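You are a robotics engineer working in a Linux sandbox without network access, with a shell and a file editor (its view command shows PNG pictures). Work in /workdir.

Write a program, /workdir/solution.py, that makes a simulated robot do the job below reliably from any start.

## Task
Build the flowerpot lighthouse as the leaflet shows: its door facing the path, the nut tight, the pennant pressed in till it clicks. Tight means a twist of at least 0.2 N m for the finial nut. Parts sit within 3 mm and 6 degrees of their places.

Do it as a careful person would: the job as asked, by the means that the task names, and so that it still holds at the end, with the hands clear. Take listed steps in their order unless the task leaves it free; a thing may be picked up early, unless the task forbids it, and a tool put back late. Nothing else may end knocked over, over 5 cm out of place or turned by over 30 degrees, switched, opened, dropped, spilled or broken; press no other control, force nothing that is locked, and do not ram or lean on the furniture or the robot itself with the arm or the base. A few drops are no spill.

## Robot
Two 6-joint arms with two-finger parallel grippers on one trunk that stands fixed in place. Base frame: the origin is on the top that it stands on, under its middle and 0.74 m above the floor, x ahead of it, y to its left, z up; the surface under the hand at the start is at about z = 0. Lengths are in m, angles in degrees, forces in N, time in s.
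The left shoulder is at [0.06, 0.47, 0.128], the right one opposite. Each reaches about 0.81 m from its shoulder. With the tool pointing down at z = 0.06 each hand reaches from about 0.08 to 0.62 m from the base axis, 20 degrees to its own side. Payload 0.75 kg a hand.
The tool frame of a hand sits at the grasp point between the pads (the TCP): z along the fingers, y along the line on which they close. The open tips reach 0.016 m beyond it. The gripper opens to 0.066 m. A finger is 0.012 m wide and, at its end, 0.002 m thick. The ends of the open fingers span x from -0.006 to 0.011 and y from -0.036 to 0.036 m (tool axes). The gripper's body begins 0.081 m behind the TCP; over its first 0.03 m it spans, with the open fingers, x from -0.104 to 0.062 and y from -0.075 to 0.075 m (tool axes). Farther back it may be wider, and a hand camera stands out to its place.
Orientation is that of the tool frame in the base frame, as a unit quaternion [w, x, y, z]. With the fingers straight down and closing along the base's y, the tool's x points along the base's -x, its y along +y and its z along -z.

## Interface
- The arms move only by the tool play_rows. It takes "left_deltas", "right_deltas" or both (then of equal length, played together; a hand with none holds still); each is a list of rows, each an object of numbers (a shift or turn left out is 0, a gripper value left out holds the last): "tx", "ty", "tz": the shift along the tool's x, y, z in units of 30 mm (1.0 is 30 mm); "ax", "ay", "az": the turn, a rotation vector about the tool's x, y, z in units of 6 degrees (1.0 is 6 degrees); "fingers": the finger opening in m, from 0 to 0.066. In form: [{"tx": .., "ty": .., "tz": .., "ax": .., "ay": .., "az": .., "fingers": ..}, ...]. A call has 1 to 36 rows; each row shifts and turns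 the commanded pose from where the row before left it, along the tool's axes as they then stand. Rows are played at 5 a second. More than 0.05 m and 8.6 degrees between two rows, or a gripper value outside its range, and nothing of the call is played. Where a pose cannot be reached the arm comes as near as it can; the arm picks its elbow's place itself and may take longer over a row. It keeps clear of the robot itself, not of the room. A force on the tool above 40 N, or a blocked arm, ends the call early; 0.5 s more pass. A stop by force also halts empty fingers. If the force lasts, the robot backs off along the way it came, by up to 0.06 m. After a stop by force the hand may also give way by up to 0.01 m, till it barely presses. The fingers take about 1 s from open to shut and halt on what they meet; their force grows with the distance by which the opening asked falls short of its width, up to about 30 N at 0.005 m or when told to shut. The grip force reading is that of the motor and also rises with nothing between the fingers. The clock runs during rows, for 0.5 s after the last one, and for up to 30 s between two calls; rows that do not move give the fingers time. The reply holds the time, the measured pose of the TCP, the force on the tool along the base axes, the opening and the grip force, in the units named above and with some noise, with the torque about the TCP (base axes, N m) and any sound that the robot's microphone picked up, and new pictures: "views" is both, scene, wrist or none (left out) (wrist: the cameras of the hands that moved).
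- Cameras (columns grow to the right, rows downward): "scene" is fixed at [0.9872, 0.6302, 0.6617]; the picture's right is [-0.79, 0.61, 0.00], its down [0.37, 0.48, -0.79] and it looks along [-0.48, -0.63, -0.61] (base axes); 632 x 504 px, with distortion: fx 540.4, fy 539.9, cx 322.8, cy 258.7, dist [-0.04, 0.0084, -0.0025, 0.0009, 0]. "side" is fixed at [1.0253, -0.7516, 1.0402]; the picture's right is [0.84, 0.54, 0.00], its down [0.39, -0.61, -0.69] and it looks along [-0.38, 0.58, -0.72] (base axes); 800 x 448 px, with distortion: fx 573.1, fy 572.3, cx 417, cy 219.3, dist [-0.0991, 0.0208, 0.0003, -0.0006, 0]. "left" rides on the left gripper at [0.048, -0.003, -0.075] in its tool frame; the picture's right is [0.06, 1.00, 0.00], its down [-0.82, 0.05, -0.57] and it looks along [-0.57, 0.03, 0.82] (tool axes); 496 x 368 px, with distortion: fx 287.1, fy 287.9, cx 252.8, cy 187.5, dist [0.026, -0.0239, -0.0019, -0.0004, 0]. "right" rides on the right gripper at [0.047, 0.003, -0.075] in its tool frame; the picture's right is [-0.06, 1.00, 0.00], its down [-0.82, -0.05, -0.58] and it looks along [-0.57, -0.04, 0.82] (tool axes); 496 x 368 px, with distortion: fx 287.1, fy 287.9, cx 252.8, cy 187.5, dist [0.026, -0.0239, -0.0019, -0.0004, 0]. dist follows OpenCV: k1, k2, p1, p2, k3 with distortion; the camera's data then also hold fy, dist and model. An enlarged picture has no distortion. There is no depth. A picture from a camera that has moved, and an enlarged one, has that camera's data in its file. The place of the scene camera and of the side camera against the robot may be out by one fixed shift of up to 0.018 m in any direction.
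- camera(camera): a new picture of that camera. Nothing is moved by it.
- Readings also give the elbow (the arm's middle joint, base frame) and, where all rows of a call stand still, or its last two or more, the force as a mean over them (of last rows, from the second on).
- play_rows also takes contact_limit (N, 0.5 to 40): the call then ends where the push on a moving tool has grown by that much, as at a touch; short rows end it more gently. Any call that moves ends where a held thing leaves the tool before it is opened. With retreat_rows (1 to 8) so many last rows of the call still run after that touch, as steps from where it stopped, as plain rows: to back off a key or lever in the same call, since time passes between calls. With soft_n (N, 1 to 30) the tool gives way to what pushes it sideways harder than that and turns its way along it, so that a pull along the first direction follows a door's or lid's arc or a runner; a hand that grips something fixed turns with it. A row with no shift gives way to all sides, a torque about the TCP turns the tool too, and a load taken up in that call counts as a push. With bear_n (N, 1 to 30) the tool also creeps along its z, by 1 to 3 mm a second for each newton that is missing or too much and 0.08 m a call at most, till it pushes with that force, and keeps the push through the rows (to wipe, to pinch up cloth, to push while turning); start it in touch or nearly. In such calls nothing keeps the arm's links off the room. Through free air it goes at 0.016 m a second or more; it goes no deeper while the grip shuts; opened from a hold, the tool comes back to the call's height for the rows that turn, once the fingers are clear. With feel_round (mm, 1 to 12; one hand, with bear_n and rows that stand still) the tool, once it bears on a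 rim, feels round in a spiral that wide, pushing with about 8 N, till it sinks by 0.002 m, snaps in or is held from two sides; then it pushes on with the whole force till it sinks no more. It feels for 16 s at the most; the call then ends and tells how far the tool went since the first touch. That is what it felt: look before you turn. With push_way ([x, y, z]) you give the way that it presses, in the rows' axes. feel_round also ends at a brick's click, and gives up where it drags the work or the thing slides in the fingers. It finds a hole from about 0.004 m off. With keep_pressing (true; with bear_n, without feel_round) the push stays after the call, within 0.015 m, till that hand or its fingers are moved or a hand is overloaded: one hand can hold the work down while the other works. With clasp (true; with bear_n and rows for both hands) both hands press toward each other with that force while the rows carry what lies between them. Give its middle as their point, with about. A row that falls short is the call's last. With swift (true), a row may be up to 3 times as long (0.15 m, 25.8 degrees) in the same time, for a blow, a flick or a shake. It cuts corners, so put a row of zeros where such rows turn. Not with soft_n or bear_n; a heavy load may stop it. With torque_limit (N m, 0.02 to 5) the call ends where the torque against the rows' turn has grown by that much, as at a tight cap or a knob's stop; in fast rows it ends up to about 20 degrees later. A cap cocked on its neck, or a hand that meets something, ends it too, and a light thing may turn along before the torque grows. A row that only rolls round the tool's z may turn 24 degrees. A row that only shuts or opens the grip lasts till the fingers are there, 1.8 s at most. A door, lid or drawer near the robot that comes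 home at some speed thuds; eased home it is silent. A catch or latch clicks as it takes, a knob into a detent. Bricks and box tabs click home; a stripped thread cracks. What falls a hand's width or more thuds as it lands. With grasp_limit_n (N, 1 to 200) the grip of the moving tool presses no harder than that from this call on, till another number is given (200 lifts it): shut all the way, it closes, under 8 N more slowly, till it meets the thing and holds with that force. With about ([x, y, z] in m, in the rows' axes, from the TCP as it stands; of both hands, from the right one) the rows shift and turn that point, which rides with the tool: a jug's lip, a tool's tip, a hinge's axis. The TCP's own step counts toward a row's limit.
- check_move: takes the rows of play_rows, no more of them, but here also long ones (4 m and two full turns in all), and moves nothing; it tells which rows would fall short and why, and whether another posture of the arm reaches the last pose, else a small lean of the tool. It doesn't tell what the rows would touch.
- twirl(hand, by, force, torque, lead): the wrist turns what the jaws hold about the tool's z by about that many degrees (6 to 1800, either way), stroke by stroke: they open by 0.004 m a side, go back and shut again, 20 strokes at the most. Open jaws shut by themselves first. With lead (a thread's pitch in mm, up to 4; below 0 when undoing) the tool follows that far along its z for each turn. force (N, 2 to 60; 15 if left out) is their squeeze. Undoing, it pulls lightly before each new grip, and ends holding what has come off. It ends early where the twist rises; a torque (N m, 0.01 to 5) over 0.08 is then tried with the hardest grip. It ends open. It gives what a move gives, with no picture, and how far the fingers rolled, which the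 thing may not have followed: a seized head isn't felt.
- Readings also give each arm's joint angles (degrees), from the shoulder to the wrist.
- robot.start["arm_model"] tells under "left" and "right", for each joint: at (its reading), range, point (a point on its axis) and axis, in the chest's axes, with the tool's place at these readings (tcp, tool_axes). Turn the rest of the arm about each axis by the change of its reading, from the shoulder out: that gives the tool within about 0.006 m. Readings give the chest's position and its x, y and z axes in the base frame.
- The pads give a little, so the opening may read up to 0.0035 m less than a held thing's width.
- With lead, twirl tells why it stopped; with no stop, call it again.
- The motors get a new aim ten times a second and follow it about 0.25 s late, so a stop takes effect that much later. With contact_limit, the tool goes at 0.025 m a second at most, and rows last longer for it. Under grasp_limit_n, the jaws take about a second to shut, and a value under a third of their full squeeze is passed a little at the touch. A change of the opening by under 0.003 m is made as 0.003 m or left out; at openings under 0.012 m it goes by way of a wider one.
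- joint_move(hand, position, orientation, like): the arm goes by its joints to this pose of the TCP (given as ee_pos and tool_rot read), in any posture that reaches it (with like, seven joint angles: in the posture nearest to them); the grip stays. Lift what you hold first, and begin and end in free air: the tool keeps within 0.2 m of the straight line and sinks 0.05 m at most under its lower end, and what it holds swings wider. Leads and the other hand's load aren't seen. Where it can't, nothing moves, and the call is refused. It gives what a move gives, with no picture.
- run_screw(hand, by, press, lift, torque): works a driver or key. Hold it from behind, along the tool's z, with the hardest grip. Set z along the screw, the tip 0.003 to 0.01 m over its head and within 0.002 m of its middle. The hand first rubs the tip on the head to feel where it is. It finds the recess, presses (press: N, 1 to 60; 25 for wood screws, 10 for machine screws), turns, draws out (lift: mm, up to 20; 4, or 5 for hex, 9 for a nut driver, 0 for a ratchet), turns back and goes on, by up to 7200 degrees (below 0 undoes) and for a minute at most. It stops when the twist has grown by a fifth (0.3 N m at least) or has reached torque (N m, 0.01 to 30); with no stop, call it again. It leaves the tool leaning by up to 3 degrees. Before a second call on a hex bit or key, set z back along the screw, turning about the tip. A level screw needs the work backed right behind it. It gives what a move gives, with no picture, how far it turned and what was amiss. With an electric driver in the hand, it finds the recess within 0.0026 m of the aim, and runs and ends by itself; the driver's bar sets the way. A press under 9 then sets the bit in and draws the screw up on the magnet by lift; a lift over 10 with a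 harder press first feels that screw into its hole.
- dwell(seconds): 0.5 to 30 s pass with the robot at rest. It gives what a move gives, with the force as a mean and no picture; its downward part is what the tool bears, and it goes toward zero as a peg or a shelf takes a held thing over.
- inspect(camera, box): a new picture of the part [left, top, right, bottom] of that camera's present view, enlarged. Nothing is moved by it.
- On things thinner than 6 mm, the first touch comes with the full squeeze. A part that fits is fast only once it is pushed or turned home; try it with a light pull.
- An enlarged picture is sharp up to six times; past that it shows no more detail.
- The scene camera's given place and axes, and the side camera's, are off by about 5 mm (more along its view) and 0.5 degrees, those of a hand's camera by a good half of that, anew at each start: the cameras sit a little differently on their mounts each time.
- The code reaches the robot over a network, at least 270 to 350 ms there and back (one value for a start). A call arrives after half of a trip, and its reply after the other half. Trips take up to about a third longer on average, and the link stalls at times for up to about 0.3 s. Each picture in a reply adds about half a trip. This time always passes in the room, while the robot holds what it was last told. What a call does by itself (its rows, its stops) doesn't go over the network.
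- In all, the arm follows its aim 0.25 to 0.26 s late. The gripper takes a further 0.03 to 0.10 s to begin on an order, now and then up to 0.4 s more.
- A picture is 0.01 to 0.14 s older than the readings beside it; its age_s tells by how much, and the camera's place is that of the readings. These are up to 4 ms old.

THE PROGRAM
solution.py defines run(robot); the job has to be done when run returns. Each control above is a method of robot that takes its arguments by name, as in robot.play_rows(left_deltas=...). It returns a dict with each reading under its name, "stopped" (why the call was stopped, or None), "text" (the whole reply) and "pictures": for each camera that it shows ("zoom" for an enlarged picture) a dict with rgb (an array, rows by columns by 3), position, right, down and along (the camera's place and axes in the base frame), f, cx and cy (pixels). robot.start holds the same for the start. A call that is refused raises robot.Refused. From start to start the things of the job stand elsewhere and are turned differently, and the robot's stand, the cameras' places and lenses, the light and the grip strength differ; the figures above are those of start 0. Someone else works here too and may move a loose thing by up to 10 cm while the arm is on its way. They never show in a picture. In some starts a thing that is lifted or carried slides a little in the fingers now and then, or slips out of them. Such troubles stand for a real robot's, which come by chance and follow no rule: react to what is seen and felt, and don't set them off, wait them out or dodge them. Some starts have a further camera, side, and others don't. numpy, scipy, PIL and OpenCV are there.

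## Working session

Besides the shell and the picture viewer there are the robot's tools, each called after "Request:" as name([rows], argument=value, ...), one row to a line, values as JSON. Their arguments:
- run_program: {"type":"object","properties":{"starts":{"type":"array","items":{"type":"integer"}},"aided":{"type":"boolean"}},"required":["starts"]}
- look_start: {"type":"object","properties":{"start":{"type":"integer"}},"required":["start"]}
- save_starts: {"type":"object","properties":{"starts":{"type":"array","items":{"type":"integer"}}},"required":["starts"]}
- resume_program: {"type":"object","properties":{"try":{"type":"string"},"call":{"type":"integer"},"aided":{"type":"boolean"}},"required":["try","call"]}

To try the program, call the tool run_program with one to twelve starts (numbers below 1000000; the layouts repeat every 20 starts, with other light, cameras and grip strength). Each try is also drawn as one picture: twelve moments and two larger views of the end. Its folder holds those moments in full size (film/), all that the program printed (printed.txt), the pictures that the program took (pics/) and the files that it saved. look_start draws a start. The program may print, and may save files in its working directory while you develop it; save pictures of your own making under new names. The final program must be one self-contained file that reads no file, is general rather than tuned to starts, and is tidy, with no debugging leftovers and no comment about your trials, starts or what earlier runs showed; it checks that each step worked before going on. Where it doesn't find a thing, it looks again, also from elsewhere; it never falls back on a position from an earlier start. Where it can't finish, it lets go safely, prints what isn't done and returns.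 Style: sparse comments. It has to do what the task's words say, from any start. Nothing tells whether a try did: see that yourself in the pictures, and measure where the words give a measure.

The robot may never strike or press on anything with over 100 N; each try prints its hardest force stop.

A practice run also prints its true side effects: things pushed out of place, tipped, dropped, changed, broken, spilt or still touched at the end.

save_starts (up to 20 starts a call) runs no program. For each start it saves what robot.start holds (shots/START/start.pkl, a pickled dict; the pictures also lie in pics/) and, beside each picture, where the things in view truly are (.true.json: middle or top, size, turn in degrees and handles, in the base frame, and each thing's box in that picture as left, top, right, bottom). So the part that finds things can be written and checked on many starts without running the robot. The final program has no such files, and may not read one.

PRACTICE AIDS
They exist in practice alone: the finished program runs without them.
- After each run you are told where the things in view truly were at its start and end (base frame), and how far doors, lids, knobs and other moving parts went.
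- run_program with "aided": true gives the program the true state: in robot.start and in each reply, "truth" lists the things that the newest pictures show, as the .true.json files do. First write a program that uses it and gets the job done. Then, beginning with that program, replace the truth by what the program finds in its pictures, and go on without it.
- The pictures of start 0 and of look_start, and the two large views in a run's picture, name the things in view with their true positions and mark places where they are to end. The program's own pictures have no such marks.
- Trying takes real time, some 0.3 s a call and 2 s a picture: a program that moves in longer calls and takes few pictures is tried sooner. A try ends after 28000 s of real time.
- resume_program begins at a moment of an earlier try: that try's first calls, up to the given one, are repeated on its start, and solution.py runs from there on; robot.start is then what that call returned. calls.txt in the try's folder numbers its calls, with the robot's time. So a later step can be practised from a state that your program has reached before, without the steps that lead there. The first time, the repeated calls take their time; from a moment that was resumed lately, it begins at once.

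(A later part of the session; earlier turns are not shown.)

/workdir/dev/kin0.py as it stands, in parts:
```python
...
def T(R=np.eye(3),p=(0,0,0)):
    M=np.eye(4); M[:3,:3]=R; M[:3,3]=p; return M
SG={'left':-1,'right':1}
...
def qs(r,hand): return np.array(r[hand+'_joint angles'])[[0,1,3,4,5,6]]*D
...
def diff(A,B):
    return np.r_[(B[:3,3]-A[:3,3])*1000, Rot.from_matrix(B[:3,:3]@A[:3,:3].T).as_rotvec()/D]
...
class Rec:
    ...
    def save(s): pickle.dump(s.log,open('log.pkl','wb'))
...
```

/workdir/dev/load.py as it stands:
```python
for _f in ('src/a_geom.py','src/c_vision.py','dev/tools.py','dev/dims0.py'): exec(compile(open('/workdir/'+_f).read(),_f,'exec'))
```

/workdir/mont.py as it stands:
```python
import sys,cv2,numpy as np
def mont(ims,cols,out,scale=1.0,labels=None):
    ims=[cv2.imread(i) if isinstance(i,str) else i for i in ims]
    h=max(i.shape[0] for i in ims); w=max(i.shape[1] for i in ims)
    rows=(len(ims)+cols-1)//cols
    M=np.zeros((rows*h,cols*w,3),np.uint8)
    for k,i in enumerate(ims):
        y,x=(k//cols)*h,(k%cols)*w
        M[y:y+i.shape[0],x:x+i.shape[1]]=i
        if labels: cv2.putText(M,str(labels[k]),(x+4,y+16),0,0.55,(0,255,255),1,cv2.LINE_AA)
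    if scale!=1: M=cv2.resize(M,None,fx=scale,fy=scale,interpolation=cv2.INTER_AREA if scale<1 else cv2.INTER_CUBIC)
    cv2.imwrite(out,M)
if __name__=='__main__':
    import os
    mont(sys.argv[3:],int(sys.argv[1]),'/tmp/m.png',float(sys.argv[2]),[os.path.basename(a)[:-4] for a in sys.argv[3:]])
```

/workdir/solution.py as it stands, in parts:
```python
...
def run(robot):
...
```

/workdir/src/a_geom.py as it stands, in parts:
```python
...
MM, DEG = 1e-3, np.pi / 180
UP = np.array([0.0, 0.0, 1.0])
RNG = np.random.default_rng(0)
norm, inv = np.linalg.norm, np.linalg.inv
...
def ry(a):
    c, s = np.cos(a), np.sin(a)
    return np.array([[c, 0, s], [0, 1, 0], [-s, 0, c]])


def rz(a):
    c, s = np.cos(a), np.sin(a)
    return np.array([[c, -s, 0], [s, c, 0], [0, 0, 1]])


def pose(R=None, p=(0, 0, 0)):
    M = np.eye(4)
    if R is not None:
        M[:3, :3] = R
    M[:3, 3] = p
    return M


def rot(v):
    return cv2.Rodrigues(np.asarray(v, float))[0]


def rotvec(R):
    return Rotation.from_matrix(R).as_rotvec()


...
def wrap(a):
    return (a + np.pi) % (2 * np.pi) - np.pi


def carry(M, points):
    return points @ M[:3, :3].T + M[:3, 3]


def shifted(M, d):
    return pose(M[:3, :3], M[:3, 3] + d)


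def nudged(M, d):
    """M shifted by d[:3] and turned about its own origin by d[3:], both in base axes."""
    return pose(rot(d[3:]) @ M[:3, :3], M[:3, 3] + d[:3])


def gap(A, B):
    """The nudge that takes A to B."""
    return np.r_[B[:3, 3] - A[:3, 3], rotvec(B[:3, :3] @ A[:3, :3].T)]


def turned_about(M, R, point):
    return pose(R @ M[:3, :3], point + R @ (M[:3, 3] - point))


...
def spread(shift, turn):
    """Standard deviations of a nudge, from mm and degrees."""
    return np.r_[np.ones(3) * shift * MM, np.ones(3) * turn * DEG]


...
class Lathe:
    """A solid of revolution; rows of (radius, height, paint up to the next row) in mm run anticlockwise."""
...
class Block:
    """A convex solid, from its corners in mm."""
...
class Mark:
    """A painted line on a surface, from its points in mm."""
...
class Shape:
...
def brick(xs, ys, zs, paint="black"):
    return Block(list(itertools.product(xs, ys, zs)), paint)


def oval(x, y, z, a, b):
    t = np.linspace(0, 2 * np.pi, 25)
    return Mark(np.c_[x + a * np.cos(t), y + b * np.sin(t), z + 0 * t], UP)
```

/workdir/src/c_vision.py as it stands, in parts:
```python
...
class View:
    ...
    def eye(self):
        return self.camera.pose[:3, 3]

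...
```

View /tmp/m.png

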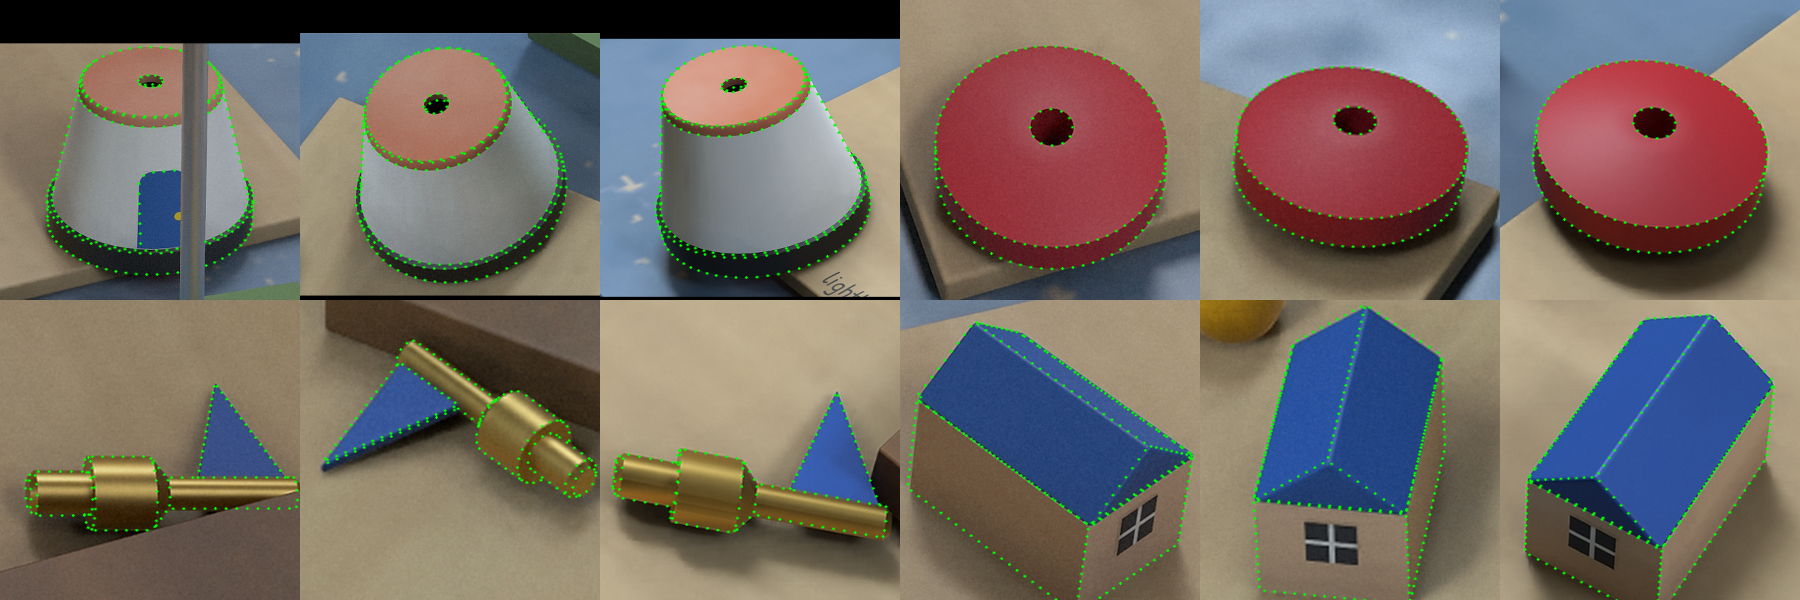

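```bash
cd /workdir; cat > dev/errfit.py <<'E'
exec(open('/workdir/dev/load.py').read())
from dev.kin0 import SG,T
from scipy.optimize import least_squares
def frames(hand,q):
    s=SG[hand]; M=[T(rz(s*q[0]),(0.06,-s*0.47,0.128))]
    for X in(T(ry(q[1])),T(ry(q[2]),(0.05955,0,0.3)),T(rz(s*q[3]),(0,0,0.2)),T(ry(q[4]),(0,0,0.1)),T(rz(s*q[5]),(0,0,0.2))): M.append(M[-1]@X)
    return M
COM=[(0,0,0),(0.02,0,0.2),(0,0,0.105),(0,0,0.05),(0,0,0.047),(-0.02,0,-0.09)]; MASS=[0,0.8,0.79,0.32,0.41,0.75]
def grav(hand,q):
    M=frames(hand,q); s=SG[hand]; ax=[s*M[0][:3,2],M[1][:3,1],M[2][:3,1],s*M[3][:3,2],M[4][:3,1],s*M[5][:3,2]]
    return np.array([sum(np.cross(carry(M[k],np.array(COM[k]))-M[j][:3,3],[0,0,-9.81*MASS[k]])@ax[j] for k in range(j,6)) for j in range(6)])
if __name__=='__main__':
  data=pickle.load(open('dev/wrist.pkl','rb'))
  for run in('005_start8','005_start10'):
    for h in('left','right'):
        Dd=[d for d in data if d[0]==run and d[1]==h]; mount=inv(Dd[0][3])@Dd[0][4]
        G=np.array([grav(h,d[2]) for d in Dd]); Q=np.array([d[2] for d in Dd]); dq=np.sign(np.diff(Q,axis=0,prepend=Q[:1]))
        def res(x,raw=False):
            r=[]
            for d,g,sg in zip(Dd,G,dq):
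                q=d[2]+(x[:6]+x[18:24]*g+x[24:30]*np.tanh(g/0.03)+x[30:36]*sg+x[36:42]*(d[2]-Q.mean(0)))*DEG
                Mt=frames(h,q)[-1]; Mt=shifted(turned_about(Mt,rot(x[9:12]*DEG),np.array([.06,-SG[h]*.47,0])),x[6:9]*MM)
                e=gap(Mt@nudged(mount,x[12:18]*spread(1,1)),d[5])
                r.append(e/spread(1,1) if raw else np.linalg.cholesky(inv(d[6]+np.diag(spread(.3,.08)**2))).T@e)
            return np.array(r)
        for name,sg in (('off',np.r_[[2]*6,[5]*3,[.3]*3,[3]*3,[.5]*3,[1e-4]*24]),('+mountrot',np.r_[[2]*6,[5]*3,[.3]*3,[3]*3,[3]*3,[1e-4]*24]),('+sag',np.r_[[2]*6,[5]*3,[.3]*3,[3]*3,[3]*3,[0,.2,.3,1,1,2],[1e-4]*18]+1e-4),('+lash',np.r_[[2]*6,[5]*3,[.3]*3,[3]*3,[3]*3,[0,.2,.3,1,1,2],[0,.3,0,.5,0,.5],[.2]*6,[1e-4]*6]+1e-4),('+gain',np.r_[[2]*6,[5]*3,[.3]*3,[3]*3,[3]*3,[0,.2,.3,1,1,2],[0,.3,0,.5,0,.5],[.2]*6,[1]*6]+1e-4)):
            s=least_squares(lambda y:np.r_[res(y*sg).ravel(),y],np.zeros(42),loss='soft_l1'); x=s.x*sg
            print(run[-2:],h[0],name,'cost %.0f'%s.cost,'med',np.median(np.abs(res(x,True)),0)*1.48)
            if name in('+lash',): print('    off',x[:6],'base',x[6:12],'mount',x[12:18],'\n    sag',x[18:24],'lash',x[24:30],'dir',x[30:36])
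E
OMP_NUM_THREADS=1 python3 dev/errfit.py
```

```text
t8 l off cost 45 med [0.31 0.29 0.69 0.07 0.08 0.05]
t8 l +mountrot cost 43 med [0.32 0.27 0.71 0.07 0.08 0.05]
t8 l +sag cost 42 med [0.35 0.27 0.59 0.08 0.08 0.05]
t8 l +lash cost 41 med [0.38 0.3  0.68 0.08 0.08 0.06]
    off [-0.24 -0.73  0.42  0.95  1.21  1.41] base [ 0.59  3.23  0.08 -0.02  0.87  0.01] mount [ 0.05 -0.69  1.02  0.18 -0.51 -2.8 ] 
    sag [-0.    0.   -0.15 -0.09  0.35 -0.03] lash [ 0.   -0.02  0.   -0.11  0.   -0.03] dir [-0.01  0.01  0.03 -0.02  0.02  0.  ]
t8 l +gain cost 41 med [0.37 0.24 0.6  0.08 0.09 0.05]
t8 r off cost 25 med [0.17 0.2  0.36 0.06 0.08 0.07]
t8 r +mountrot cost 25 med [0.17 0.2  0.36 0.06 0.08 0.07]
t8 r +sag cost 25 med [0.15 0.22 0.31 0.06 0.07 0.06]
t8 r +lash cost 24 med [0.19 0.23 0.3  0.06 0.05 0.06]
    off [-0.75 -0.16 -0.04  2.82 -0.57 -1.34] base [-4.93 -3.29 -2.93  0.33  0.37 -0.02] mount [ 0.27 -2.28  1.13 -0.03 -0.25 -1.07] 
    sag [ 0.   -0.   -0.09  0.01  0.06  0.05] lash [ 0.   -0.   -0.   -0.1   0.    0.08] dir [-0.    0.01  0.01  0.   -0.01  0.  ]
t8 r +gain cost 23 med [0.19 0.2  0.38 0.05 0.04 0.06]
10 l off cost 20 med [0.3  0.26 0.36 0.04 0.08 0.04]
10 l +mountrot cost 19 med [0.3  0.26 0.36 0.04 0.08 0.04]
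10 l +sag cost 18 med [0.23 0.31 0.35 0.04 0.05 0.05]
10 l +lash cost 17 med [0.29 0.25 0.34 0.04 0.06 0.05]
    off [-0.73  0.33 -0.11  2.17  0.34  0.87] base [ 1.26  1.79  0.88 -0.14 -0.01  0.02] mount [ 3.27 -0.64 -0.64  0.04 -0.14 -1.57] 
    sag [ 0.   -0.02  0.02  0.13  0.18  0.01] lash [-0.    0.01 -0.   -0.09 -0.   -0.01] dir [-0.01  0.02  0.02 -0.   -0.01 -0.01]
10 l +gain cost 16 med [0.32 0.25 0.33 0.04 0.06 0.04]
10 r off cost 39 med [0.29 0.28 0.34 0.1  0.11 0.05]
10 r +mountrot cost 38 med [0.29 0.29 0.34 0.09 0.11 0.05]
10 r +sag cost 36 med [0.33 0.34 0.35 0.06 0.13 0.05]
10 r +lash cost 34 med [0.34 0.34 0.32 0.06 0.13 0.05]
    off [ 0.61 -0.16 -1.3  -1.69  0.78 -0.67] base [0.96 0.83 0.98 0.06 0.46 0.01] mount [ 5.25 -3.17  0.42 -0.06  0.25  0.59] 
    sag [-0.   -0.01  0.22  0.42 -0.02 -0.03] lash [ 0.   -0.   -0.    0.11  0.    0.07] dir [ 0.01  0.01 -0.01  0.03 -0.02  0.02]
10 r +gain cost 34 med [0.37 0.32 0.29 0.07 0.13 0.05]
```

```bash
cd /workdir
cat > /tmp/a.py <<'E'
exec(open('/workdir/dev/errfit.py').read().split("if __name__")[0])
from dev import kin0
for run in('005_start8','005_start10'):
    L=pickle.load(open(f'runs/{run}/log.pkl','rb'))
    for h in('left','right'):
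        prev=kin0.qs(L[0][2],h); R=[]
        for i,(m,k,r) in enumerate(L):
            if m=='joint_move' and k['hand']==h:
                q=kin0.qs(r,h); w,x,y,z=k['orientation']; C=pose(Rotation.from_quat([x,y,z,w]).as_matrix(),k['position'])
                qc=least_squares(lambda a:gap(frames(h,a)[-1],C),q).x
                q2=kin0.qs(L[i+1][2],h) if L[i+1][0]=='dwell' else q
                R.append((qc-q,qc-q2,np.sign(q-prev)*(abs(q-prev)>2*DEG),grav(h,q))); prev=q
        R=np.array(R); print(run,h)
        for w in(0,1):
          o=[]
          for j in range(6):
            k=R[:,2,j]!=0; A=np.c_[R[k,2,j],-R[k,3,j]]; x=np.linalg.lstsq(A,R[k,w,j]/DEG,rcond=1e-6)[0]; o.append('%.2f %.2f (%.2f)'%(*x,np.std(R[k,w,j]/DEG-A@x)))
          print('   ',' | '.join(o))
        print('    g range',R[:,3].min(0),R[:,3].max(0))
E
OMP_NUM_THREADS=1 python3 /tmp/a.py
```

```text
005_start8 left
    0.20 0.00 (0.16) | 0.66 0.12 (0.14) | 0.59 0.11 (0.15) | 0.27 0.77 (0.16) | 0.18 0.36 (0.16) | 0.38 -0.79 (0.22)
    0.19 0.00 (0.16) | 0.60 0.12 (0.13) | 0.48 0.10 (0.12) | 0.18 0.71 (0.14) | 0.11 0.34 (0.13) | 0.33 0.53 (0.20)
    g range [ 0.    5.22  4.45 -0.65  0.08 -0.01] [ 0.   11.3   5.44  0.79  1.01  0.02]Traceback (most recent call last):
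  File "/tmp/a.py", line 11, in <module>
    q2=kin0.qs(L[i+1][2],h) if L[i+1][0]=='dwell' else q
                               ~^^^^^
IndexError: list index out of range
```

```bash
cd /workdir; cat > src/b_shapes.py <<'E'


def turned(paint, *rows, at=(0, 0, 0)):
    return Lathe([(*row, paint)[:3] for row in rows], at)


def pot(height, rim, top, paint, rim_paint, marks=()):
    band = top + 4 * (rim - 1.8 - top) / (height - 9.6)
    return Shape(turned("clay", (rim - 5, 0), (rim, 0, rim_paint), (rim, 9.6, rim_paint), (rim - 1.8, 9.6, paint),
                        (band, height - 4), (top, height), (4.6, height), (4.6, height - 4), (top - 3, height - 4)),
                 marks=marks)


def on_large_pot(x, z):
    return x, -np.sqrt((38.6 - (z - 9.6) * 0.227) ** 2 - x * x), z


def window(y):
    return Mark([(-6, y, 12), (6, y, 12), (6, y, 22), (-6, y, 22), (-6, y, 12)], (0, np.sign(y), 0))


DOOR = Mark([on_large_pot(x, z) for x, z in ((-9.4, 11), (-9.4, 35), (-8, 38.7), (-4.4, 40.2), (4.4, 40.2),
                                             (8, 38.7), (9.4, 35), (9.4, 11))], (0, -1, 0.2))
PLATE, ROD_TOP, BOARD = 22 * MM, 230 * MM, 8 * MM
TREE_HOLE, HUT_PLACE = np.array([-69.5, -18.5, 22]) * MM, np.array([71, -12, 22]) * MM
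SHAPES = {
    "base": Shape(brick((-100, 100), (-72, 72), (0, 22), "green"),
                  turned("steel", (0, 22), (3.9, 22), (3.9, 229.2), (3.1, 230), (0, 230)),
                  *[turned("cream", (0, 0), (3, 0), (3, 8.2), (2, 9.2), (0, 9.2), at=(71, y, 22)) for y in (1, -25)],
                  marks=[oval(-69.5, -18.5, 22, 5.4, 5.4), oval(-1, -46.4, 22, 10, 3.9),
                         oval(1.2, -55.7, 22, 10, 3.9), oval(-1, -65.1, 22, 10, 3.9)]),
    "large": pot(62, 40, 26.4, "white", "black", [DOOR]),
    "medium": pot(54, 35, 22.9, "red", "red"),
    "small": pot(46, 30, 19.3, "white", "white"),
    "spacer": Shape(turned("cream", (6.1, 0), (9.5, 0), (9.5, 38), (6.1, 38), (4.6, 36.5), (4.6, 1.5))),
    "saucer": Shape(turned("black", (4.6, 0), (29, 0), (29, 13.5), (25.1, 13.5), (25.1, 4.5), (4.6, 4.5))),
    "bead": Shape(turned("yellow", (6.1, 0), (9, 0), (11.4, 5), (11.4, 17), (9, 22), (6.1, 22), (4.6, 20.5),
                         (4.6, 1.5))),
    "tube": Shape(turned("brass", (16, 0), (19.2, 0), (19.2, 3, "glass"), (19.2, 29), (19.2, 32), (16, 32, "glass")),
                  clear=True),
    "roof": Shape(turned("red", (4.6, 0), (15, 0), (15, 3), (25, 3), (25, 11), (4.6, 17.2))),
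    "tree": Shape(turned("pine", (0, 0, "cream"), (3.9, 0, "cream"), (3.9, 10, "brown"), (4.8, 10, "brown"),
                         (4.8, 17), (9.7, 17), (13, 20), (13, 30), (9.1, 38.7), (10.5, 39), (1, 62), (0, 62))),
    "nut": Shape(turned("brass", (4.5, 0), (12.9, 0), (12.9, 11), (8, 11), (8, 26), (5.4, 26), (4.2, 24.8),
                        (4.2, 1))),
    "pennant": Shape(turned("brass", (0, 0), (2.9, 0), (3.9, 1), (3.9, 11), (6.5, 11), (6.5, 22), (2.7, 25),
                            (2.7, 48), (0, 48)),
                     Block([(x, y, z) for x, z in ((2.7, 31), (2.7, 47), (29, 39)) for y in (-0.6, 0.6)], "blue")),
    "hut": Shape(brick((-16, 16), (-24.5, 24.5), (0, 26), "wood"),
                 Block([(x, y, z) for x, z in ((-16, 26), (16, 26), (0, 39)) for y in (-24.7, 24.7)], "blue")),
    "board": Shape(brick((-120, 120), (-140, 140), (0, 8), "wood")),
    "rack": Shape(brick((-65, 65), (-14, 14), (0, 15), "brown")),
}


def finger(side):
    rows = ((-3, 9, 2, 16), (-17, 21, 26, -50), (-17, 21, 26, -58))
    return Shape(Block([(x, side * y, z) for x0, x1, thick, z in rows for x in (x0, x1) for y in (0, thick)], "black"))


FINGERS = {side: finger(side) for side in (-1, 1)}
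PALM = Shape(brick((-26, 26), (-75, 75), (-108, -72)), brick((-20, 22), (-62, 62), (-72, -58)),
             brick((-40, 30), (-26, 26), (-135, -80)), brick((-105, -40), (-22, 22), (-128, -83)),
             brick((30, 62), (-13, 13), (-98, -72)), brick((-24, 24), (-30, 30), (-225, -135)))
E
cat > src/d_arm.py <<'E'


# ---------------------------------------------------------------- the arms

LIMITS = np.array([[-170, -100, 24, -168, -100, -168], [170, 67, 170, 168, 121, 168]]) * DEG
LINK_MASS = (0, 0.8, 0.79, 0.32, 0.41, 0.75)
LINK_MIDDLE = np.array([(0, 0, 0), (20, 0, 200), (0, 0, 105), (0, 0, 50), (0, 0, 47), (-20, 0, -90)]) * MM
UPPER_ARM, WIDE = np.array([0.05955, 0, 0.3]), 0.066


class Chain:
    """An arm's joints, with the small errors that calibration finds."""

    def __init__(self, sign, errors=np.zeros(12)):
        self.sign, self.offsets = sign, errors[:6]
        self.root = nudged(pose(p=(0.06, -sign * 0.47, 0.128)), errors[6:12])

    def links(self, q):
        q, s = q + self.offsets, self.sign
        steps = (pose(rz(s * q[0])), pose(ry(q[1])), pose(ry(q[2]), UPPER_ARM), pose(rz(s * q[3]), 0.2 * UP),
                 pose(ry(q[4]), 0.1 * UP), pose(rz(s * q[5]), 0.2 * UP))
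        return list(itertools.accumulate(steps, np.matmul, initial=self.root))[1:]

    def tool(self, q):
        return self.links(q)[-1]

    def jacobian(self, q):
        links = self.links(q)
        axes = np.array([M[:3, k] * (self.sign if k == 2 else 1) for M, k in zip(links, (2, 1, 1, 2, 1, 2))])
        return np.c_[np.cross(axes, links[-1][:3, 3] - np.array(links)[:, :3, 3]), axes].T

    def weight(self, q):
        """The torque of the arm's own weight on each joint."""
        links, axes = self.links(q), self.jacobian(q)[3:].T
        middles = np.array([carry(M, c) for M, c in zip(links, LINK_MIDDLE)])
        return np.array([np.cross(LINK_MASS[j:] @ (middles[j:] - links[j][:3, 3]), -9.81 * UP) @ axes[j]
                         for j in range(6)])

    def solve(self, M, near=np.zeros(6), slack=0.0):
        """The joint angles for a tool pose, nearest to the given ones; None where it is out of reach."""
        R = self.root[:3, :3].T @ M[:3, :3]
        x, y, z = (M[:3, 3] - 0.2 * M[:3, 2] - self.root[:3, 3]) @ self.root[:3, :3]
        upper, span, crook = 0.30585, np.sqrt(x * x + y * y + z * z), 0.19595
        if not 0.15 < span < upper + 0.3:
            return None
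        waist = np.arctan2(y, x)
        elbow = np.arccos((span ** 2 - upper ** 2 - 0.09) / (0.6 * upper)) + crook
        shoulder = (np.arctan2(np.hypot(x, y), z) - crook
                    - np.arccos(min((span ** 2 + upper ** 2 - 0.09) / (2 * span * upper), 1)))
        W = ry(-shoulder - elbow) @ rz(-waist) @ R
        a, b, c = np.arctan2(W[1, 2], W[0, 2]), np.arccos(min(W[2, 2], 1)), np.arctan2(W[2, 1], -W[2, 0])
        s, best = self.sign, None
        for roll, bend, twist in ((a, b, c), (a + np.pi, -b, c + np.pi)):
            q = wrap(np.array([s * waist, shoulder, elbow, s * roll, bend, s * twist]) - self.offsets)
            if (q > LIMITS[0] - slack).all() and (q < LIMITS[1] + slack).all():
                if best is None or norm(q - near) < norm(best - near):
                    best = q
        return best

    def refine(self, M, q, rounds=3):
        """Joint angles near q for a tool pose; at a straight wrist the place is kept rather than the turn."""
        w = 1 / spread(1, 1)
        for _ in range(rounds):
            J = self.jacobian(q) * w[:, None]
            q = q + np.linalg.solve(J.T @ J + 20 * np.eye(6), J.T @ (gap(self.tool(q), M) * w))
        return q


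def leaning(point, heading, lean):
    """A tool pose with the fingers closing level, leaning from straight down toward a heading."""
    return pose(rz(heading) @ ry(np.pi - lean), point)


def between(A, B, shift=0.01, turn=4 * DEG):
    d = gap(A, B)
    n = int(max(norm(d[:3]) / shift, norm(d[3:]) / turn)) + 1
    return [nudged(A, d * k / n) for k in range(1, n + 1)]
E
cat > dev/load.py <<'E'
import os
os.environ['OMP_NUM_THREADS']=os.environ['OPENBLAS_NUM_THREADS']='1'
for _f in ('src/a_geom.py','src/b_shapes.py','src/c_vision.py','src/d_arm.py','dev/tools.py'): exec(compile(open('/workdir/'+_f).read(),_f,'exec'))
E
cat src/a_geom.py src/b_shapes.py src/c_vision.py src/d_arm.py > solution.py; sed -n '/^class Rec/,$p' dev/kin0.py >> solution.py; cat >> solution.py <<'E'
import pickle,time
def run(robot):
    robot=Rec(robot); h='right'; ch=Chain(1); out=[]
    def rd(r): return np.array(r[h+'_joint angles'])[[0,1,3,4,5,6]]*DEG
    def row(A,B):
        t=A[:3,:3].T@(B[:3,3]-A[:3,3])/0.03; a=rotvec(A[:3,:3].T@B[:3,:3])/DEG/6
        return dict(zip('tx ty tz ax ay az'.split(),map(float,np.r_[t,a])))
    for p,hd,th in (([0.5,-0.25,0.3],50,45),([0.45,-0.55,0.1],20,30),([0.5,-0.4,0.15],-25,70)):
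        C=leaning(p,hd*DEG,th*DEG); qc=ch.solve(C); x,y,z,w=Rotation.from_matrix(C[:3,:3]).as_quat()
        r=robot.joint_move(hand=h,position=p,orientation=[w,x,y,z],like=np.insert(qc/DEG,2,0).tolist()); q0=qc.copy()
        for i in range(24):
            qn=q0+RNG.uniform(-1,1,6)*np.array([1.5,1.6,1.6,3,3,3])*DEG
            r=robot.play_rows(right_deltas=[row(ch.tool(qc),ch.tool((qc+qn)/2)),row(ch.tool((qc+qn)/2),ch.tool(qn)),{},{}]); qc=qn
            r2=robot.dwell(seconds=1.5) if i%4==0 else r
            out.append((qc,rd(r),rd(r2),r[h+'_ee_pos'],r[h+'_ft_force']))
    pickle.dump(out,open('id.pkl','wb'))
    for h in('left','right'):
        p=[0.5,0.2 if h=='left' else -0.3,0.16]; C=leaning(p,0,0.1); x,y,z,w=Rotation.from_matrix(C[:3,:3]).as_quat()
        robot.joint_move(hand=h,position=[p[0],p[1],0.25],orientation=[w,x,y,z]);  robot.joint_move(hand=h,position=p,orientation=[w,x,y,z])
        for o in(0.066,0.04,0.02,0.0):
            robot.play_rows(**{h+'_deltas':[{'fingers':o},{},{}]},views='wrist')
        robot.inspect(camera=h,box=[180,60,330,200])
    robot.save()
E
cat > /tmp/a.py <<'E'
exec(open('/workdir/dev/load.py').read())
for f in sorted(glob.glob('runs/*/id.pkl')):
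    o=pickle.load(open(f,'rb')); ch=Chain(1); print(f)
    for s in range(3):
        qc,q,q2=(np.array([x[k] for x in o[s*24:s*24+24]]) for k in range(3)); d=np.diff(q,axis=0); e=(qc-q)[1:]/DEG; t=[]
        for j in range(6):
            up=d[:,j]>0.25*DEG; dn=d[:,j]<-0.25*DEG; t.append('b%.2f s%.2f (%.2f)'%((e[up,j].mean()-e[dn,j].mean())/2,(e[up,j].mean()+e[dn,j].mean())/2,np.sqrt((e[up,j].var()+e[dn,j].var())/2)))
        print(' | '.join(t)); print('    g',ch.weight(q[0]),'q',q[0]/DEG,'creep',np.abs(q2-q)[::4].mean(0)/DEG)
E
```

```text
(no output)
```

Request:
run_program(starts=[1,12])

```text
start 1: the program ran to its end; ended at 195 s after 107 calls; force stops 0; side effects: none; picture: runs/006_start1/film.png
truly, at the start (base frame, m): lighthouse base middle [0.525, -0.007, 0.116], turned -57.0 degrees; large tower pot middle [0.435, -0.274, 0.04], turned 127.0 degrees; medium tower pot middle [0.458, -0.401, 0.036], turned -43.0 degrees; small tower pot middle [0.627, -0.3, 0.032], turned -77.0 degrees; wooden spacer middle [0.56, -0.397, 0.028], turned 104.0 degrees; wooden spacer middle [0.553, -0.243, 0.028], turned 75.0 degrees; gallery saucer middle [0.404, 0.279, 0.016], turned -108.0 degrees; lamp bead middle [0.344, 0.389, 0.011], turned 81.0 degrees; lantern tube middle [0.528, 0.194, 0.025], turned -41.0 degrees; lantern roof middle [0.485, 0.266, 0.019], turned -65.0 degrees; toy hut middle [0.614, 0.199, 0.029], turned -87.0 degrees; toy tree middle [0.543, 0.384, 0.04], turned 112.0 degrees; finial nut middle [0.463, 0.379, 0.022], turned 162.0 degrees; blue pennant middle [0.621, 0.33, 0.013], turned 160.0 degrees; leaflet middle [0.187, -0.047, 0.133], turned 94.0 degrees; ware board middle [0.5, 0.27, 0.012], turned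 90.0 degrees
truly, at the end (base frame, m): lighthouse base middle [0.525, -0.007, 0.116], turned -57.0 degrees; large tower pot middle [0.435, -0.274, 0.04], turned 127.0 degrees; medium tower pot middle [0.458, -0.401, 0.036], turned -43.0 degrees; small tower pot middle [0.627, -0.3, 0.032], turned -77.0 degrees; wooden spacer middle [0.56, -0.397, 0.028], turned 104.0 degrees; wooden spacer middle [0.553, -0.243, 0.028], turned 75.0 degrees; gallery saucer middle [0.404, 0.279, 0.016], turned -108.0 degrees; lamp bead middle [0.344, 0.389, 0.011], turned 81.0 degrees; lantern tube middle [0.528, 0.194, 0.025], turned -41.0 degrees; lantern roof middle [0.485, 0.266, 0.019], turned -65.0 degrees; toy hut middle [0.614, 0.199, 0.029], turned -87.0 degrees; toy tree middle [0.543, 0.384, 0.04], turned 112.0 degrees; finial nut middle [0.463, 0.379, 0.022], turned 162.0 degrees; blue pennant middle [0.621, 0.33, 0.013], turned 160.0 degrees; ware board middle [0.501, -0.297, 0.005], turned 91.0 degrees; ware board middle [0.5, 0.27, 0.012], turned 90.0 degrees

start 12: the program ran to its end; ended at 187 s after 107 calls; force stops 0; side effects: none; picture: runs/006_start12/film.png
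truly, at the start (base frame, m): lighthouse base middle [0.538, -0.1, 0.116], turned -142.0 degrees; large tower pot middle [0.511, -0.279, 0.04], turned -86.0 degrees; medium tower pot middle [0.507, -0.478, 0.036], turned -171.0 degrees; small tower pot middle [0.61, -0.334, 0.032], turned -148.0 degrees; wooden spacer middle [0.596, -0.25, 0.028], turned -86.0 degrees; wooden spacer middle [0.655, -0.256, 0.028], turned -60.0 degrees; gallery saucer middle [0.44, 0.112, 0.016], turned 0.0 degrees; lamp bead middle [0.423, 0.27, 0.02], turned -129.0 degrees; lantern tube middle [0.698, 0.205, 0.025], turned -178.0 degrees; lantern roof middle [0.562, 0.18, 0.019], turned 96.0 degrees; toy hut middle [0.605, 0.117, 0.029], turned -54.0 degrees; toy tree middle [0.631, 0.227, 0.04], turned -126.0 degrees; finial nut middle [0.489, 0.192, 0.022], turned 166.0 degrees; blue pennant middle [0.608, 0.295, 0.008], turned -64.0 degrees; leaflet middle [0.171, 0.83, 0.133], turned 90.0 degrees; tea towel middle [0.367, 0.454, 0.018], its own corners [[0.374, 0.44, 0.001], [0.42, 0.546, 0.005], [0.412, 0.539, 0.014], [0.259, 0.378, 0.001]], 30% lying open
truly, at the end (base frame, m): lighthouse base middle [0.538, -0.1, 0.116], turned -142.0 degrees; large tower pot middle [0.511, -0.279, 0.04], turned -86.0 degrees; medium tower pot middle [0.507, -0.478, 0.036], turned -171.0 degrees; small tower pot middle [0.61, -0.334, 0.032], turned -148.0 degrees; wooden spacer middle [0.596, -0.25, 0.028], turned -86.0 degrees; wooden spacer middle [0.655, -0.256, 0.028], turned -60.0 degrees; gallery saucer middle [0.44, 0.112, 0.016], turned 0.0 degrees; lamp bead middle [0.423, 0.27, 0.02], turned -129.0 degrees; lantern tube middle [0.698, 0.205, 0.025], turned -178.0 degrees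; lantern roof middle [0.562, 0.18, 0.019], turned 96.0 degrees; toy hut middle [0.605, 0.117, 0.029], turned -54.0 degrees; toy tree middle [0.631, 0.227, 0.04], turned -126.0 degrees; finial nut middle [0.489, 0.192, 0.022], turned 166.0 degrees; blue pennant middle [0.608, 0.295, 0.008], turned -64.0 degrees; ware board middle [0.562, 0.175, 0.012], turned 96.0 degrees; ware board middle [0.544, -0.364, 0.005], turned 95.0 degrees
```

```bash
cd /workdir; python3 /tmp/a.py; ls runs/006_start12/pics | grep png | tr '\n' ' '
```

```text
runs/006_start1/id.pkl
b0.22 s-0.03 (0.19) | b0.65 s-1.04 (0.15) | b0.34 s-0.67 (0.39) | b0.18 s0.23 (0.24) | b0.12 s-0.08 (0.30) | b0.19 s0.04 (0.29)
    g [ 0.    7.42  5.67 -0.4   0.61  0.  ] q [ 17.7   1.9  85.3  24.3  57.8 -37.8] creep [0.02 0.07 0.07 0.02 0.05 0.  ]
b0.31 s0.01 (0.11) | b0.51 s-0.87 (0.18) | b0.33 s-0.49 (0.21) | b0.15 s0.22 (0.20) | b0.08 s-0.08 (0.19) | b0.24 s0.12 (0.33)
    g [ 0.    6.46  4.71 -0.35  0.27  0.01] q [-21.2   1.9 120.4  32.7  39.3 -60.6] creep [0.03 0.07 0.08 0.02 0.02 0.  ]
b0.32 s0.02 (0.09) | b0.46 s-0.84 (0.13) | b0.37 s-0.41 (0.16) | b0.17 s-0.25 (0.23) | b0.11 s-0.32 (0.14) | b0.21 s0.06 (0.30)
    g [ 0.    6.55  4.27  0.58  0.64 -0.  ] q [ 29.    5.6 127.3  79.  -50.4 -51.2] creep [0.03 0.02 0.08 0.02 0.   0.  ]
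runs/006_start12/id.pkl
b0.26 s-0.02 (0.09) | b0.49 s-0.97 (0.11) | b0.49 s-0.68 (0.18) | b0.16 s0.25 (0.18) | b0.11 s-0.17 (0.16) | b0.20 s0.02 (0.27)
    g [ 0.    7.42  5.67 -0.4   0.61  0.  ] q [ 17.8   1.9  85.5  24.3  57.7 -38. ] creep [0.03 0.   0.07 0.   0.02 0.02]
b0.23 s-0.04 (0.07) | b0.50 s-0.84 (0.08) | b0.48 s-0.48 (0.13) | b0.08 s0.17 (0.22) | b0.12 s-0.06 (0.14) | b0.31 s0.10 (0.28)
    g [ 0.    6.47  4.72 -0.35  0.28  0.01] q [-21.1   1.9 120.2  32.3  39.4 -59.8] creep [0.02 0.07 0.15 0.08 0.08 0.12]
b0.24 s0.10 (0.08) | b0.50 s-0.79 (0.08) | b0.46 s-0.54 (0.10) | b0.14 s-0.20 (0.21) | b0.11 s-0.30 (0.13) | b0.23 s0.04 (0.27)
    g [ 0.    6.55  4.28  0.58  0.65 -0.  ] q [ 28.9   5.5 127.3  78.3 -50.2 -51. ] creep [0.   0.03 0.05 0.   0.   0.03]
000_left.png 000_right.png 000_scene.png 000_side.png 122_left.png 123_left.png 124_left.png 125_left.png 126_zoom.png 130_right.png 131_right.png 132_right.png 133_right.png 134_zoom.png 
```

```bash
cd /workdir; cat > /tmp/a.py <<'E'
exec(open('/workdir/dev/load.py').read())
o=pickle.load(open('runs/006_start1/id.pkl','rb')); ch=Chain(1)
for s in(0,):
    qc,q,q2,p=(np.array([x[k] for x in o[s*24:s*24+24]]) for k in range(4))
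    for i in range(1,20): print('dc',(qc[i]-qc[i-1])/DEG,'e',(qc[i]-q[i])/DEG,'fkerr',(ch.tool(q[i])[:3,3]-p[i])/MM)
E
python3 /tmp/a.py; python3 mont.py 5 0.75 runs/006_start12/pics/1[23]?_*.png
```

```text
dc [-0.09  1.47  1.61  5.51  0.02 -5.46] e [ 0.26 -0.46 -0.13  0.16 -0.09  0.09] fkerr [0.16 0.39 0.12]
dc [ 0.75 -2.23  0.6  -4.56  0.28  3.23] e [ 0.41 -1.59 -0.13  0.   -0.31  0.42] fkerr [-0.01  0.23 -0.01]
dc [-1.67  1.25 -2.24 -0.31 -1.16  0.63] e [-0.06 -0.54 -0.78 -0.01 -0.36  0.26] fkerr [ 0.25 -0.1  -0.33]
dc [ 0.95 -0.12  3.1   5.14  0.09  0.02] e [ 0.28 -0.77  0.22  0.23 -0.47 -0.12] fkerr [-0.32  0.49 -1.07]
dc [ 0.22  0.02 -2.76 -1.56 -0.96 -2.04] e [ 0.5  -0.75 -0.74 -0.02 -0.13  0.03] fkerr [ 0.1  0.3 -0.7]
dc [-0.61  1.6   2.56 -2.18  0.28  0.07] e [-0.1  -0.45 -0.28 -0.41 -0.16  0.1 ] fkerr [-0.35  0.24 -0.06]
dc [ 0.33 -1.77 -1.74  3.19 -2.07  1.81] e [ 0.22 -1.81 -0.51  0.59 -0.72  0.11] fkerr [-0.13  0.09 -0.71]
dc [-1.53  1.58  1.27 -3.91  3.9  -3.39] e [-0.51 -0.63  0.05  0.38 -0.13 -0.58] fkerr [ 0.36  0.6  -0.44]
dc [ 0.76 -2.18 -1.08  3.34 -3.88 -0.04] e [-0.25 -1.61 -1.03  0.73  0.2  -0.32] fkerr [ 0.01  0.35 -0.06]
dc [ 0.21  0.15 -1.15 -1.3   0.41  3.72] e [-0.05 -1.46 -1.08  0.33  0.21  0.3 ] fkerr [-0.09  0.39 -0.71]
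dc [-0.62  2.38  0.88 -2.85  1.98  1.53] e [-0.56 -0.08 -1.2   0.18  0.89  0.14] fkerr [ 0.37 -0.07 -0.89]
dc [ 0.72  0.04  0.43  1.92 -0.05  0.41] e [-0.04 -0.34 -0.77  0.8   0.03 -0.16] fkerr [-0.07  0.2  -0.07]
dc [ 1.53 -1.58  0.83  0.43 -0.55 -1.26] e [-0.02 -1.72 -0.14  0.23 -0.31 -0.31] fkerr [ 0.17  0.46 -0.46]
dc [-1.6   0.88 -0.15  2.61 -2.49 -0.34] e [-0.32 -0.74 -0.49  0.54 -0.4  -0.15] fkerr [-0.22  0.07 -0.3 ]
dc [ 1.54  0.75 -2.23 -0.41  5.2   1.37] e [ 0.42 -0.1  -1.42  0.13  0.    0.52] fkerr [ 0.6  -0.05 -0.79]
dc [-2.34  0.02  2.8  -0.25 -3.01 -4.35] e [-0.02 -0.18 -0.62 -0.12 -0.21  0.47] fkerr [ 0.4  -0.25  0.55]
dc [ 1.96 -0.16 -2.   -1.7  -0.22  4.19] e [ 0.24 -0.44 -1.72 -0.02  0.07  0.36] fkerr [ 0.26  0.06 -0.73]
dc [-2.28 -0.61  1.11 -3.06  1.66 -5.49] e [-0.24 -1.05 -0.5  -0.08  0.33  0.17] fkerr [ 0.43  0.47 -0.07]
dc [ 2.15 -0.7   1.01  0.23  0.73  0.3 ] e [ 0.11 -1.55 -0.29  0.24  0.06  0.07] fkerr [ 0.   -0.1  -0.01]
```

View /tmp/m.png

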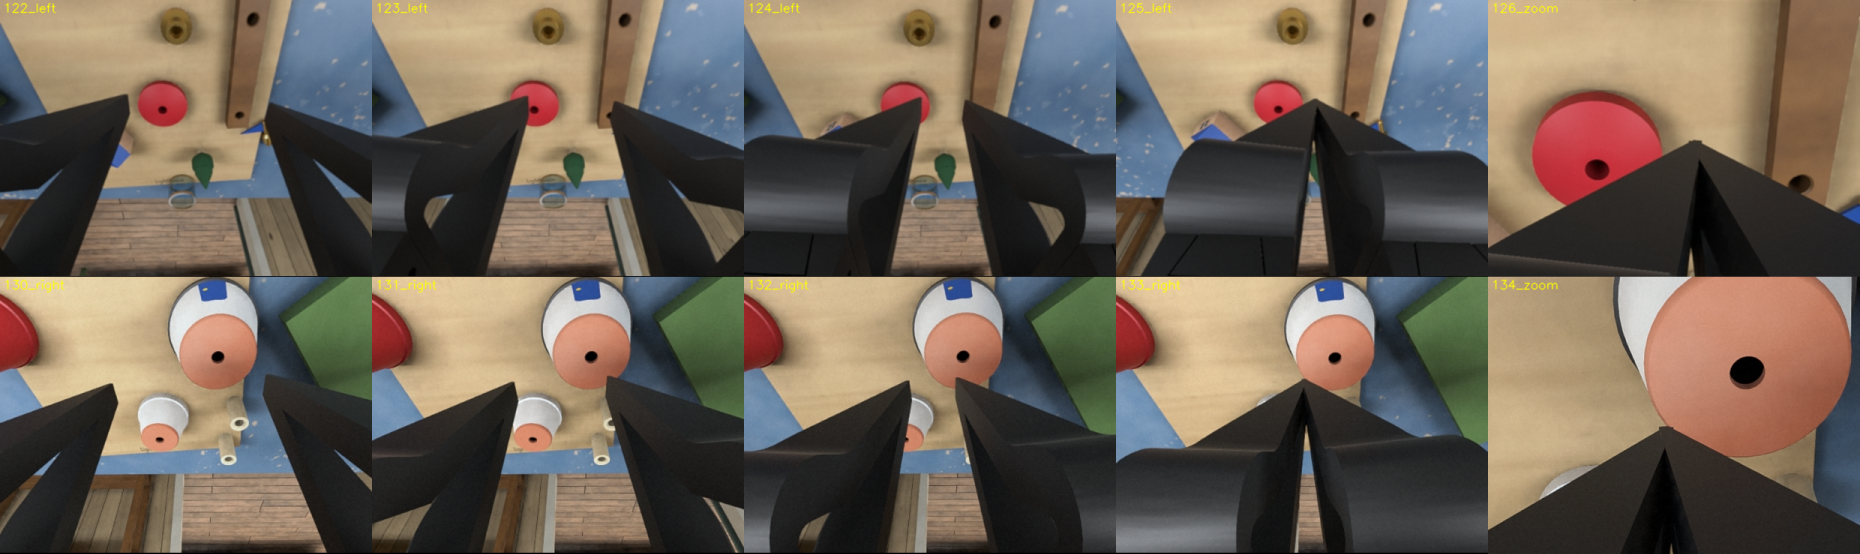

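```bash
cd /workdir; cat src/a_geom.py src/b_shapes.py src/c_vision.py src/d_arm.py > solution.py; cat >> solution.py <<'E'
import pickle,time
def run(robot):
    h='right'; ch=Chain(1); out=[]
    def rd(r): return np.array(r[h+'_joint angles'])[[0,1,3,4,5,6]]*DEG
    def row(A,B):
        t=A[:3,:3].T@(B[:3,3]-A[:3,3])/0.03; a=rotvec(A[:3,:3].T@B[:3,:3])/DEG/6
        return dict(zip('tx ty tz ax ay az'.split(),map(float,np.r_[t,a])))
    p=[0.5,-0.25,0.3]; C=leaning(p,50*DEG,45*DEG); qc=ch.solve(C); x,y,z,w=Rotation.from_matrix(C[:3,:3]).as_quat()
    r=robot.joint_move(hand=h,position=p,orientation=[w,x,y,z],like=np.insert(qc/DEG,2,0).tolist()); q0=qc.copy()
    def go(qs,tag):
        nonlocal qc
        rows=[]
        for q in qs: rows.append(row(ch.tool(qc),ch.tool(q))); qc=q
        r=robot.play_rows(right_deltas=rows); out.append((tag,qc,rd(r),np.array(r[h+'_ee_pos'])))
    u=np.array([1,1,-1,1,1,1])*DEG
    for rep in range(2):
        for k in list(range(0,22))+list(range(22,0,-1)): go([q0+u*k*0.15],'sweep')
    for rep in range(4):
        for k in(0,2): go([q0+u*k]*3,'rep')
    b=np.array([.3,.6,.5,.3,.3,.35])*DEG
    for rep in range(12):
        q=q0+RNG.uniform(-1,1,6)*1.2*DEG
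        go([q]+[q+b*a for a in(1.4,1.4,-1.25,-1.25,1.1,1.1,-.95,-.95,.8,.8,-.6,-.6,0)],'dither')
    pickle.dump(out,open('id.pkl','wb'))
E
cat > /tmp/a.py <<'E'
exec(open('/workdir/dev/load.py').read())
o=pickle.load(open(sorted(glob.glob('runs/*/id.pkl'))[-1],'rb')); ch=Chain(1)
sw=[x for x in o if x[0]=='sweep']; im=np.full((500,1500,3),255,np.uint8)
for j in range(6):
    pts=np.array([[(x[1][j]-sw[0][1][j])/DEG,(x[2][j]-sw[0][1][j])/DEG] for x in sw])*(-1 if j==2 else 1); pts[:,1]-=pts[:,1].mean()-1.65
    P=np.c_[j*250+15+pts[:,0]*65,400-pts[:,1]*90].astype(np.int32)
    cv2.polylines(im,[P[:45]],False,(255,0,0),1,16); cv2.polylines(im,[P[44:]],False,(0,0,255),1,16)
cv2.imwrite('/tmp/m.png',im)
for x in o:
    if x[0]!='sweep': print(x[0],(x[1]-x[2])/DEG,(x[3]-ch.tool(x[1])[:3,3])/MM)
E
```

```text
(no output)
```

Request:
run_program(starts=[1])

```text
start 1: the program ran to its end; ended at 153 s after 109 calls; force stops 0; side effects: none; picture: runs/007_start1/film.png
truly, at the start (base frame, m): lighthouse base middle [0.525, -0.007, 0.116], turned -57.0 degrees; large tower pot middle [0.435, -0.274, 0.04], turned 127.0 degrees; medium tower pot middle [0.458, -0.401, 0.036], turned -43.0 degrees; small tower pot middle [0.627, -0.3, 0.032], turned -77.0 degrees; wooden spacer middle [0.56, -0.397, 0.028], turned 104.0 degrees; wooden spacer middle [0.553, -0.243, 0.028], turned 75.0 degrees; gallery saucer middle [0.404, 0.279, 0.016], turned -108.0 degrees; lamp bead middle [0.344, 0.389, 0.011], turned 81.0 degrees; lantern tube middle [0.528, 0.194, 0.025], turned -41.0 degrees; lantern roof middle [0.485, 0.266, 0.019], turned -65.0 degrees; toy hut middle [0.614, 0.199, 0.029], turned -87.0 degrees; toy tree middle [0.543, 0.384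, 0.04], turned 112.0 degrees; finial nut middle [0.463, 0.379, 0.022], turned 162.0 degrees; blue pennant middle [0.621, 0.33, 0.013], turned 160.0 degrees; leaflet middle [0.187, -0.047, 0.133], turned 94.0 degrees; ware board middle [0.5, 0.27, 0.012], turned 90.0 degrees
truly, at the end (base frame, m): lighthouse base middle [0.525, -0.007, 0.116], turned -57.0 degrees; large tower pot middle [0.435, -0.274, 0.04], turned 127.0 degrees; medium tower pot middle [0.458, -0.401, 0.036], turned -43.0 degrees; small tower pot middle [0.627, -0.3, 0.032], turned -77.0 degrees; wooden spacer middle [0.56, -0.397, 0.028], turned 104.0 degrees; wooden spacer middle [0.553, -0.243, 0.028], turned 75.0 degrees; gallery saucer middle [0.404, 0.279, 0.016], turned -108.0 degrees; lamp bead middle [0.344, 0.389, 0.011], turned 81.0 degrees; lantern tube middle [0.528, 0.194, 0.025], turned -41.0 degrees; lantern roof middle [0.485, 0.266, 0.019], turned -65.0 degrees; toy hut middle [0.614, 0.199, 0.029], turned -87.0 degrees; toy tree middle [0.543, 0.384, 0.04], turned 112.0 degrees; finial nut middle [0.463, 0.379, 0.022], turned 162.0 degrees; blue pennant middle [0.621, 0.33, 0.013], turned 160.0 degrees; ware board middle [0.501, -0.297, 0.005], turned 91.0 degrees; leaflet middle [0.187, -0.047, 0.133], turned 94.0 degrees
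```

```bash
cd /workdir; python3 /tmp/a.py
```

```text
rep [-0.46 -1.59 -0.47  0.25 -0.09 -0.23] [  1.6   3.6 -17.2]
rep [-0.26 -0.29 -1.47  0.45  0.41  0.17] [ -1.91  -0.51 -12.98]
rep [-0.76 -1.59 -0.47  0.45  0.11 -0.83] [  0.7   5.7 -16.9]
rep [-0.16 -0.59 -1.37  0.55  0.61  0.17] [  0.29  -0.61 -13.78]
rep [-0.36 -2.09  0.53  0.25 -0.49 -0.63] [  3.8   4.2 -15. ]
rep [ 0.04 -0.79 -0.77  0.45  0.11  0.27] [  1.49  -1.61 -12.08]
rep [-0.56 -2.19  0.43  0.25 -0.29 -0.53] [  4.2   5.8 -16.7]
rep [ 0.04 -0.89 -0.67  0.55  0.21  0.17] [  2.09  -0.91 -12.38]
dither [-0.13 -0.85 -0.57  0.69 -0.24 -0.24] [  0.73  -0.36 -12.21]
dither [-0.31 -1.04 -0.66  0.49  0.07 -0.22] [  0.39   1.29 -14.28]
dither [-0.4  -1.21 -0.62  0.57 -0.22 -0.23] [  0.06   2.05 -14.84]
dither [-0.34 -0.88 -0.3   0.15 -0.28 -0.17] [-0.07  2.75 -9.92]
dither [-0.19 -0.77 -0.87  0.2   0.16  0.03] [  0.01   0.58 -12.59]
dither [-0.21 -0.46 -0.94  0.48  0.07 -0.28] [ -1.1    0.33 -10.68]
dither [-0.1  -0.66 -1.03  0.11  0.18  0.25] [ -0.43   0.12 -12.73]
dither [-0.14 -1.18 -0.23  0.48 -0.14 -0.23] [  2.17   0.82 -12.51]
dither [-0.16 -0.8  -0.38  0.22 -0.38  0.01] [-0.45  1.22 -9.46]
dither [-0.26 -0.73 -0.49  0.66 -0.03 -0.4 ] [  0.44   0.64 -10.68]
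dither [-0.29 -0.82 -0.55  0.44  0.13 -0.11] [  0.89   1.17 -11.17]
dither [-0.28 -1.03 -0.79  0.4   0.02 -0.2 ] [ -0.26   1.55 -14.53]
```

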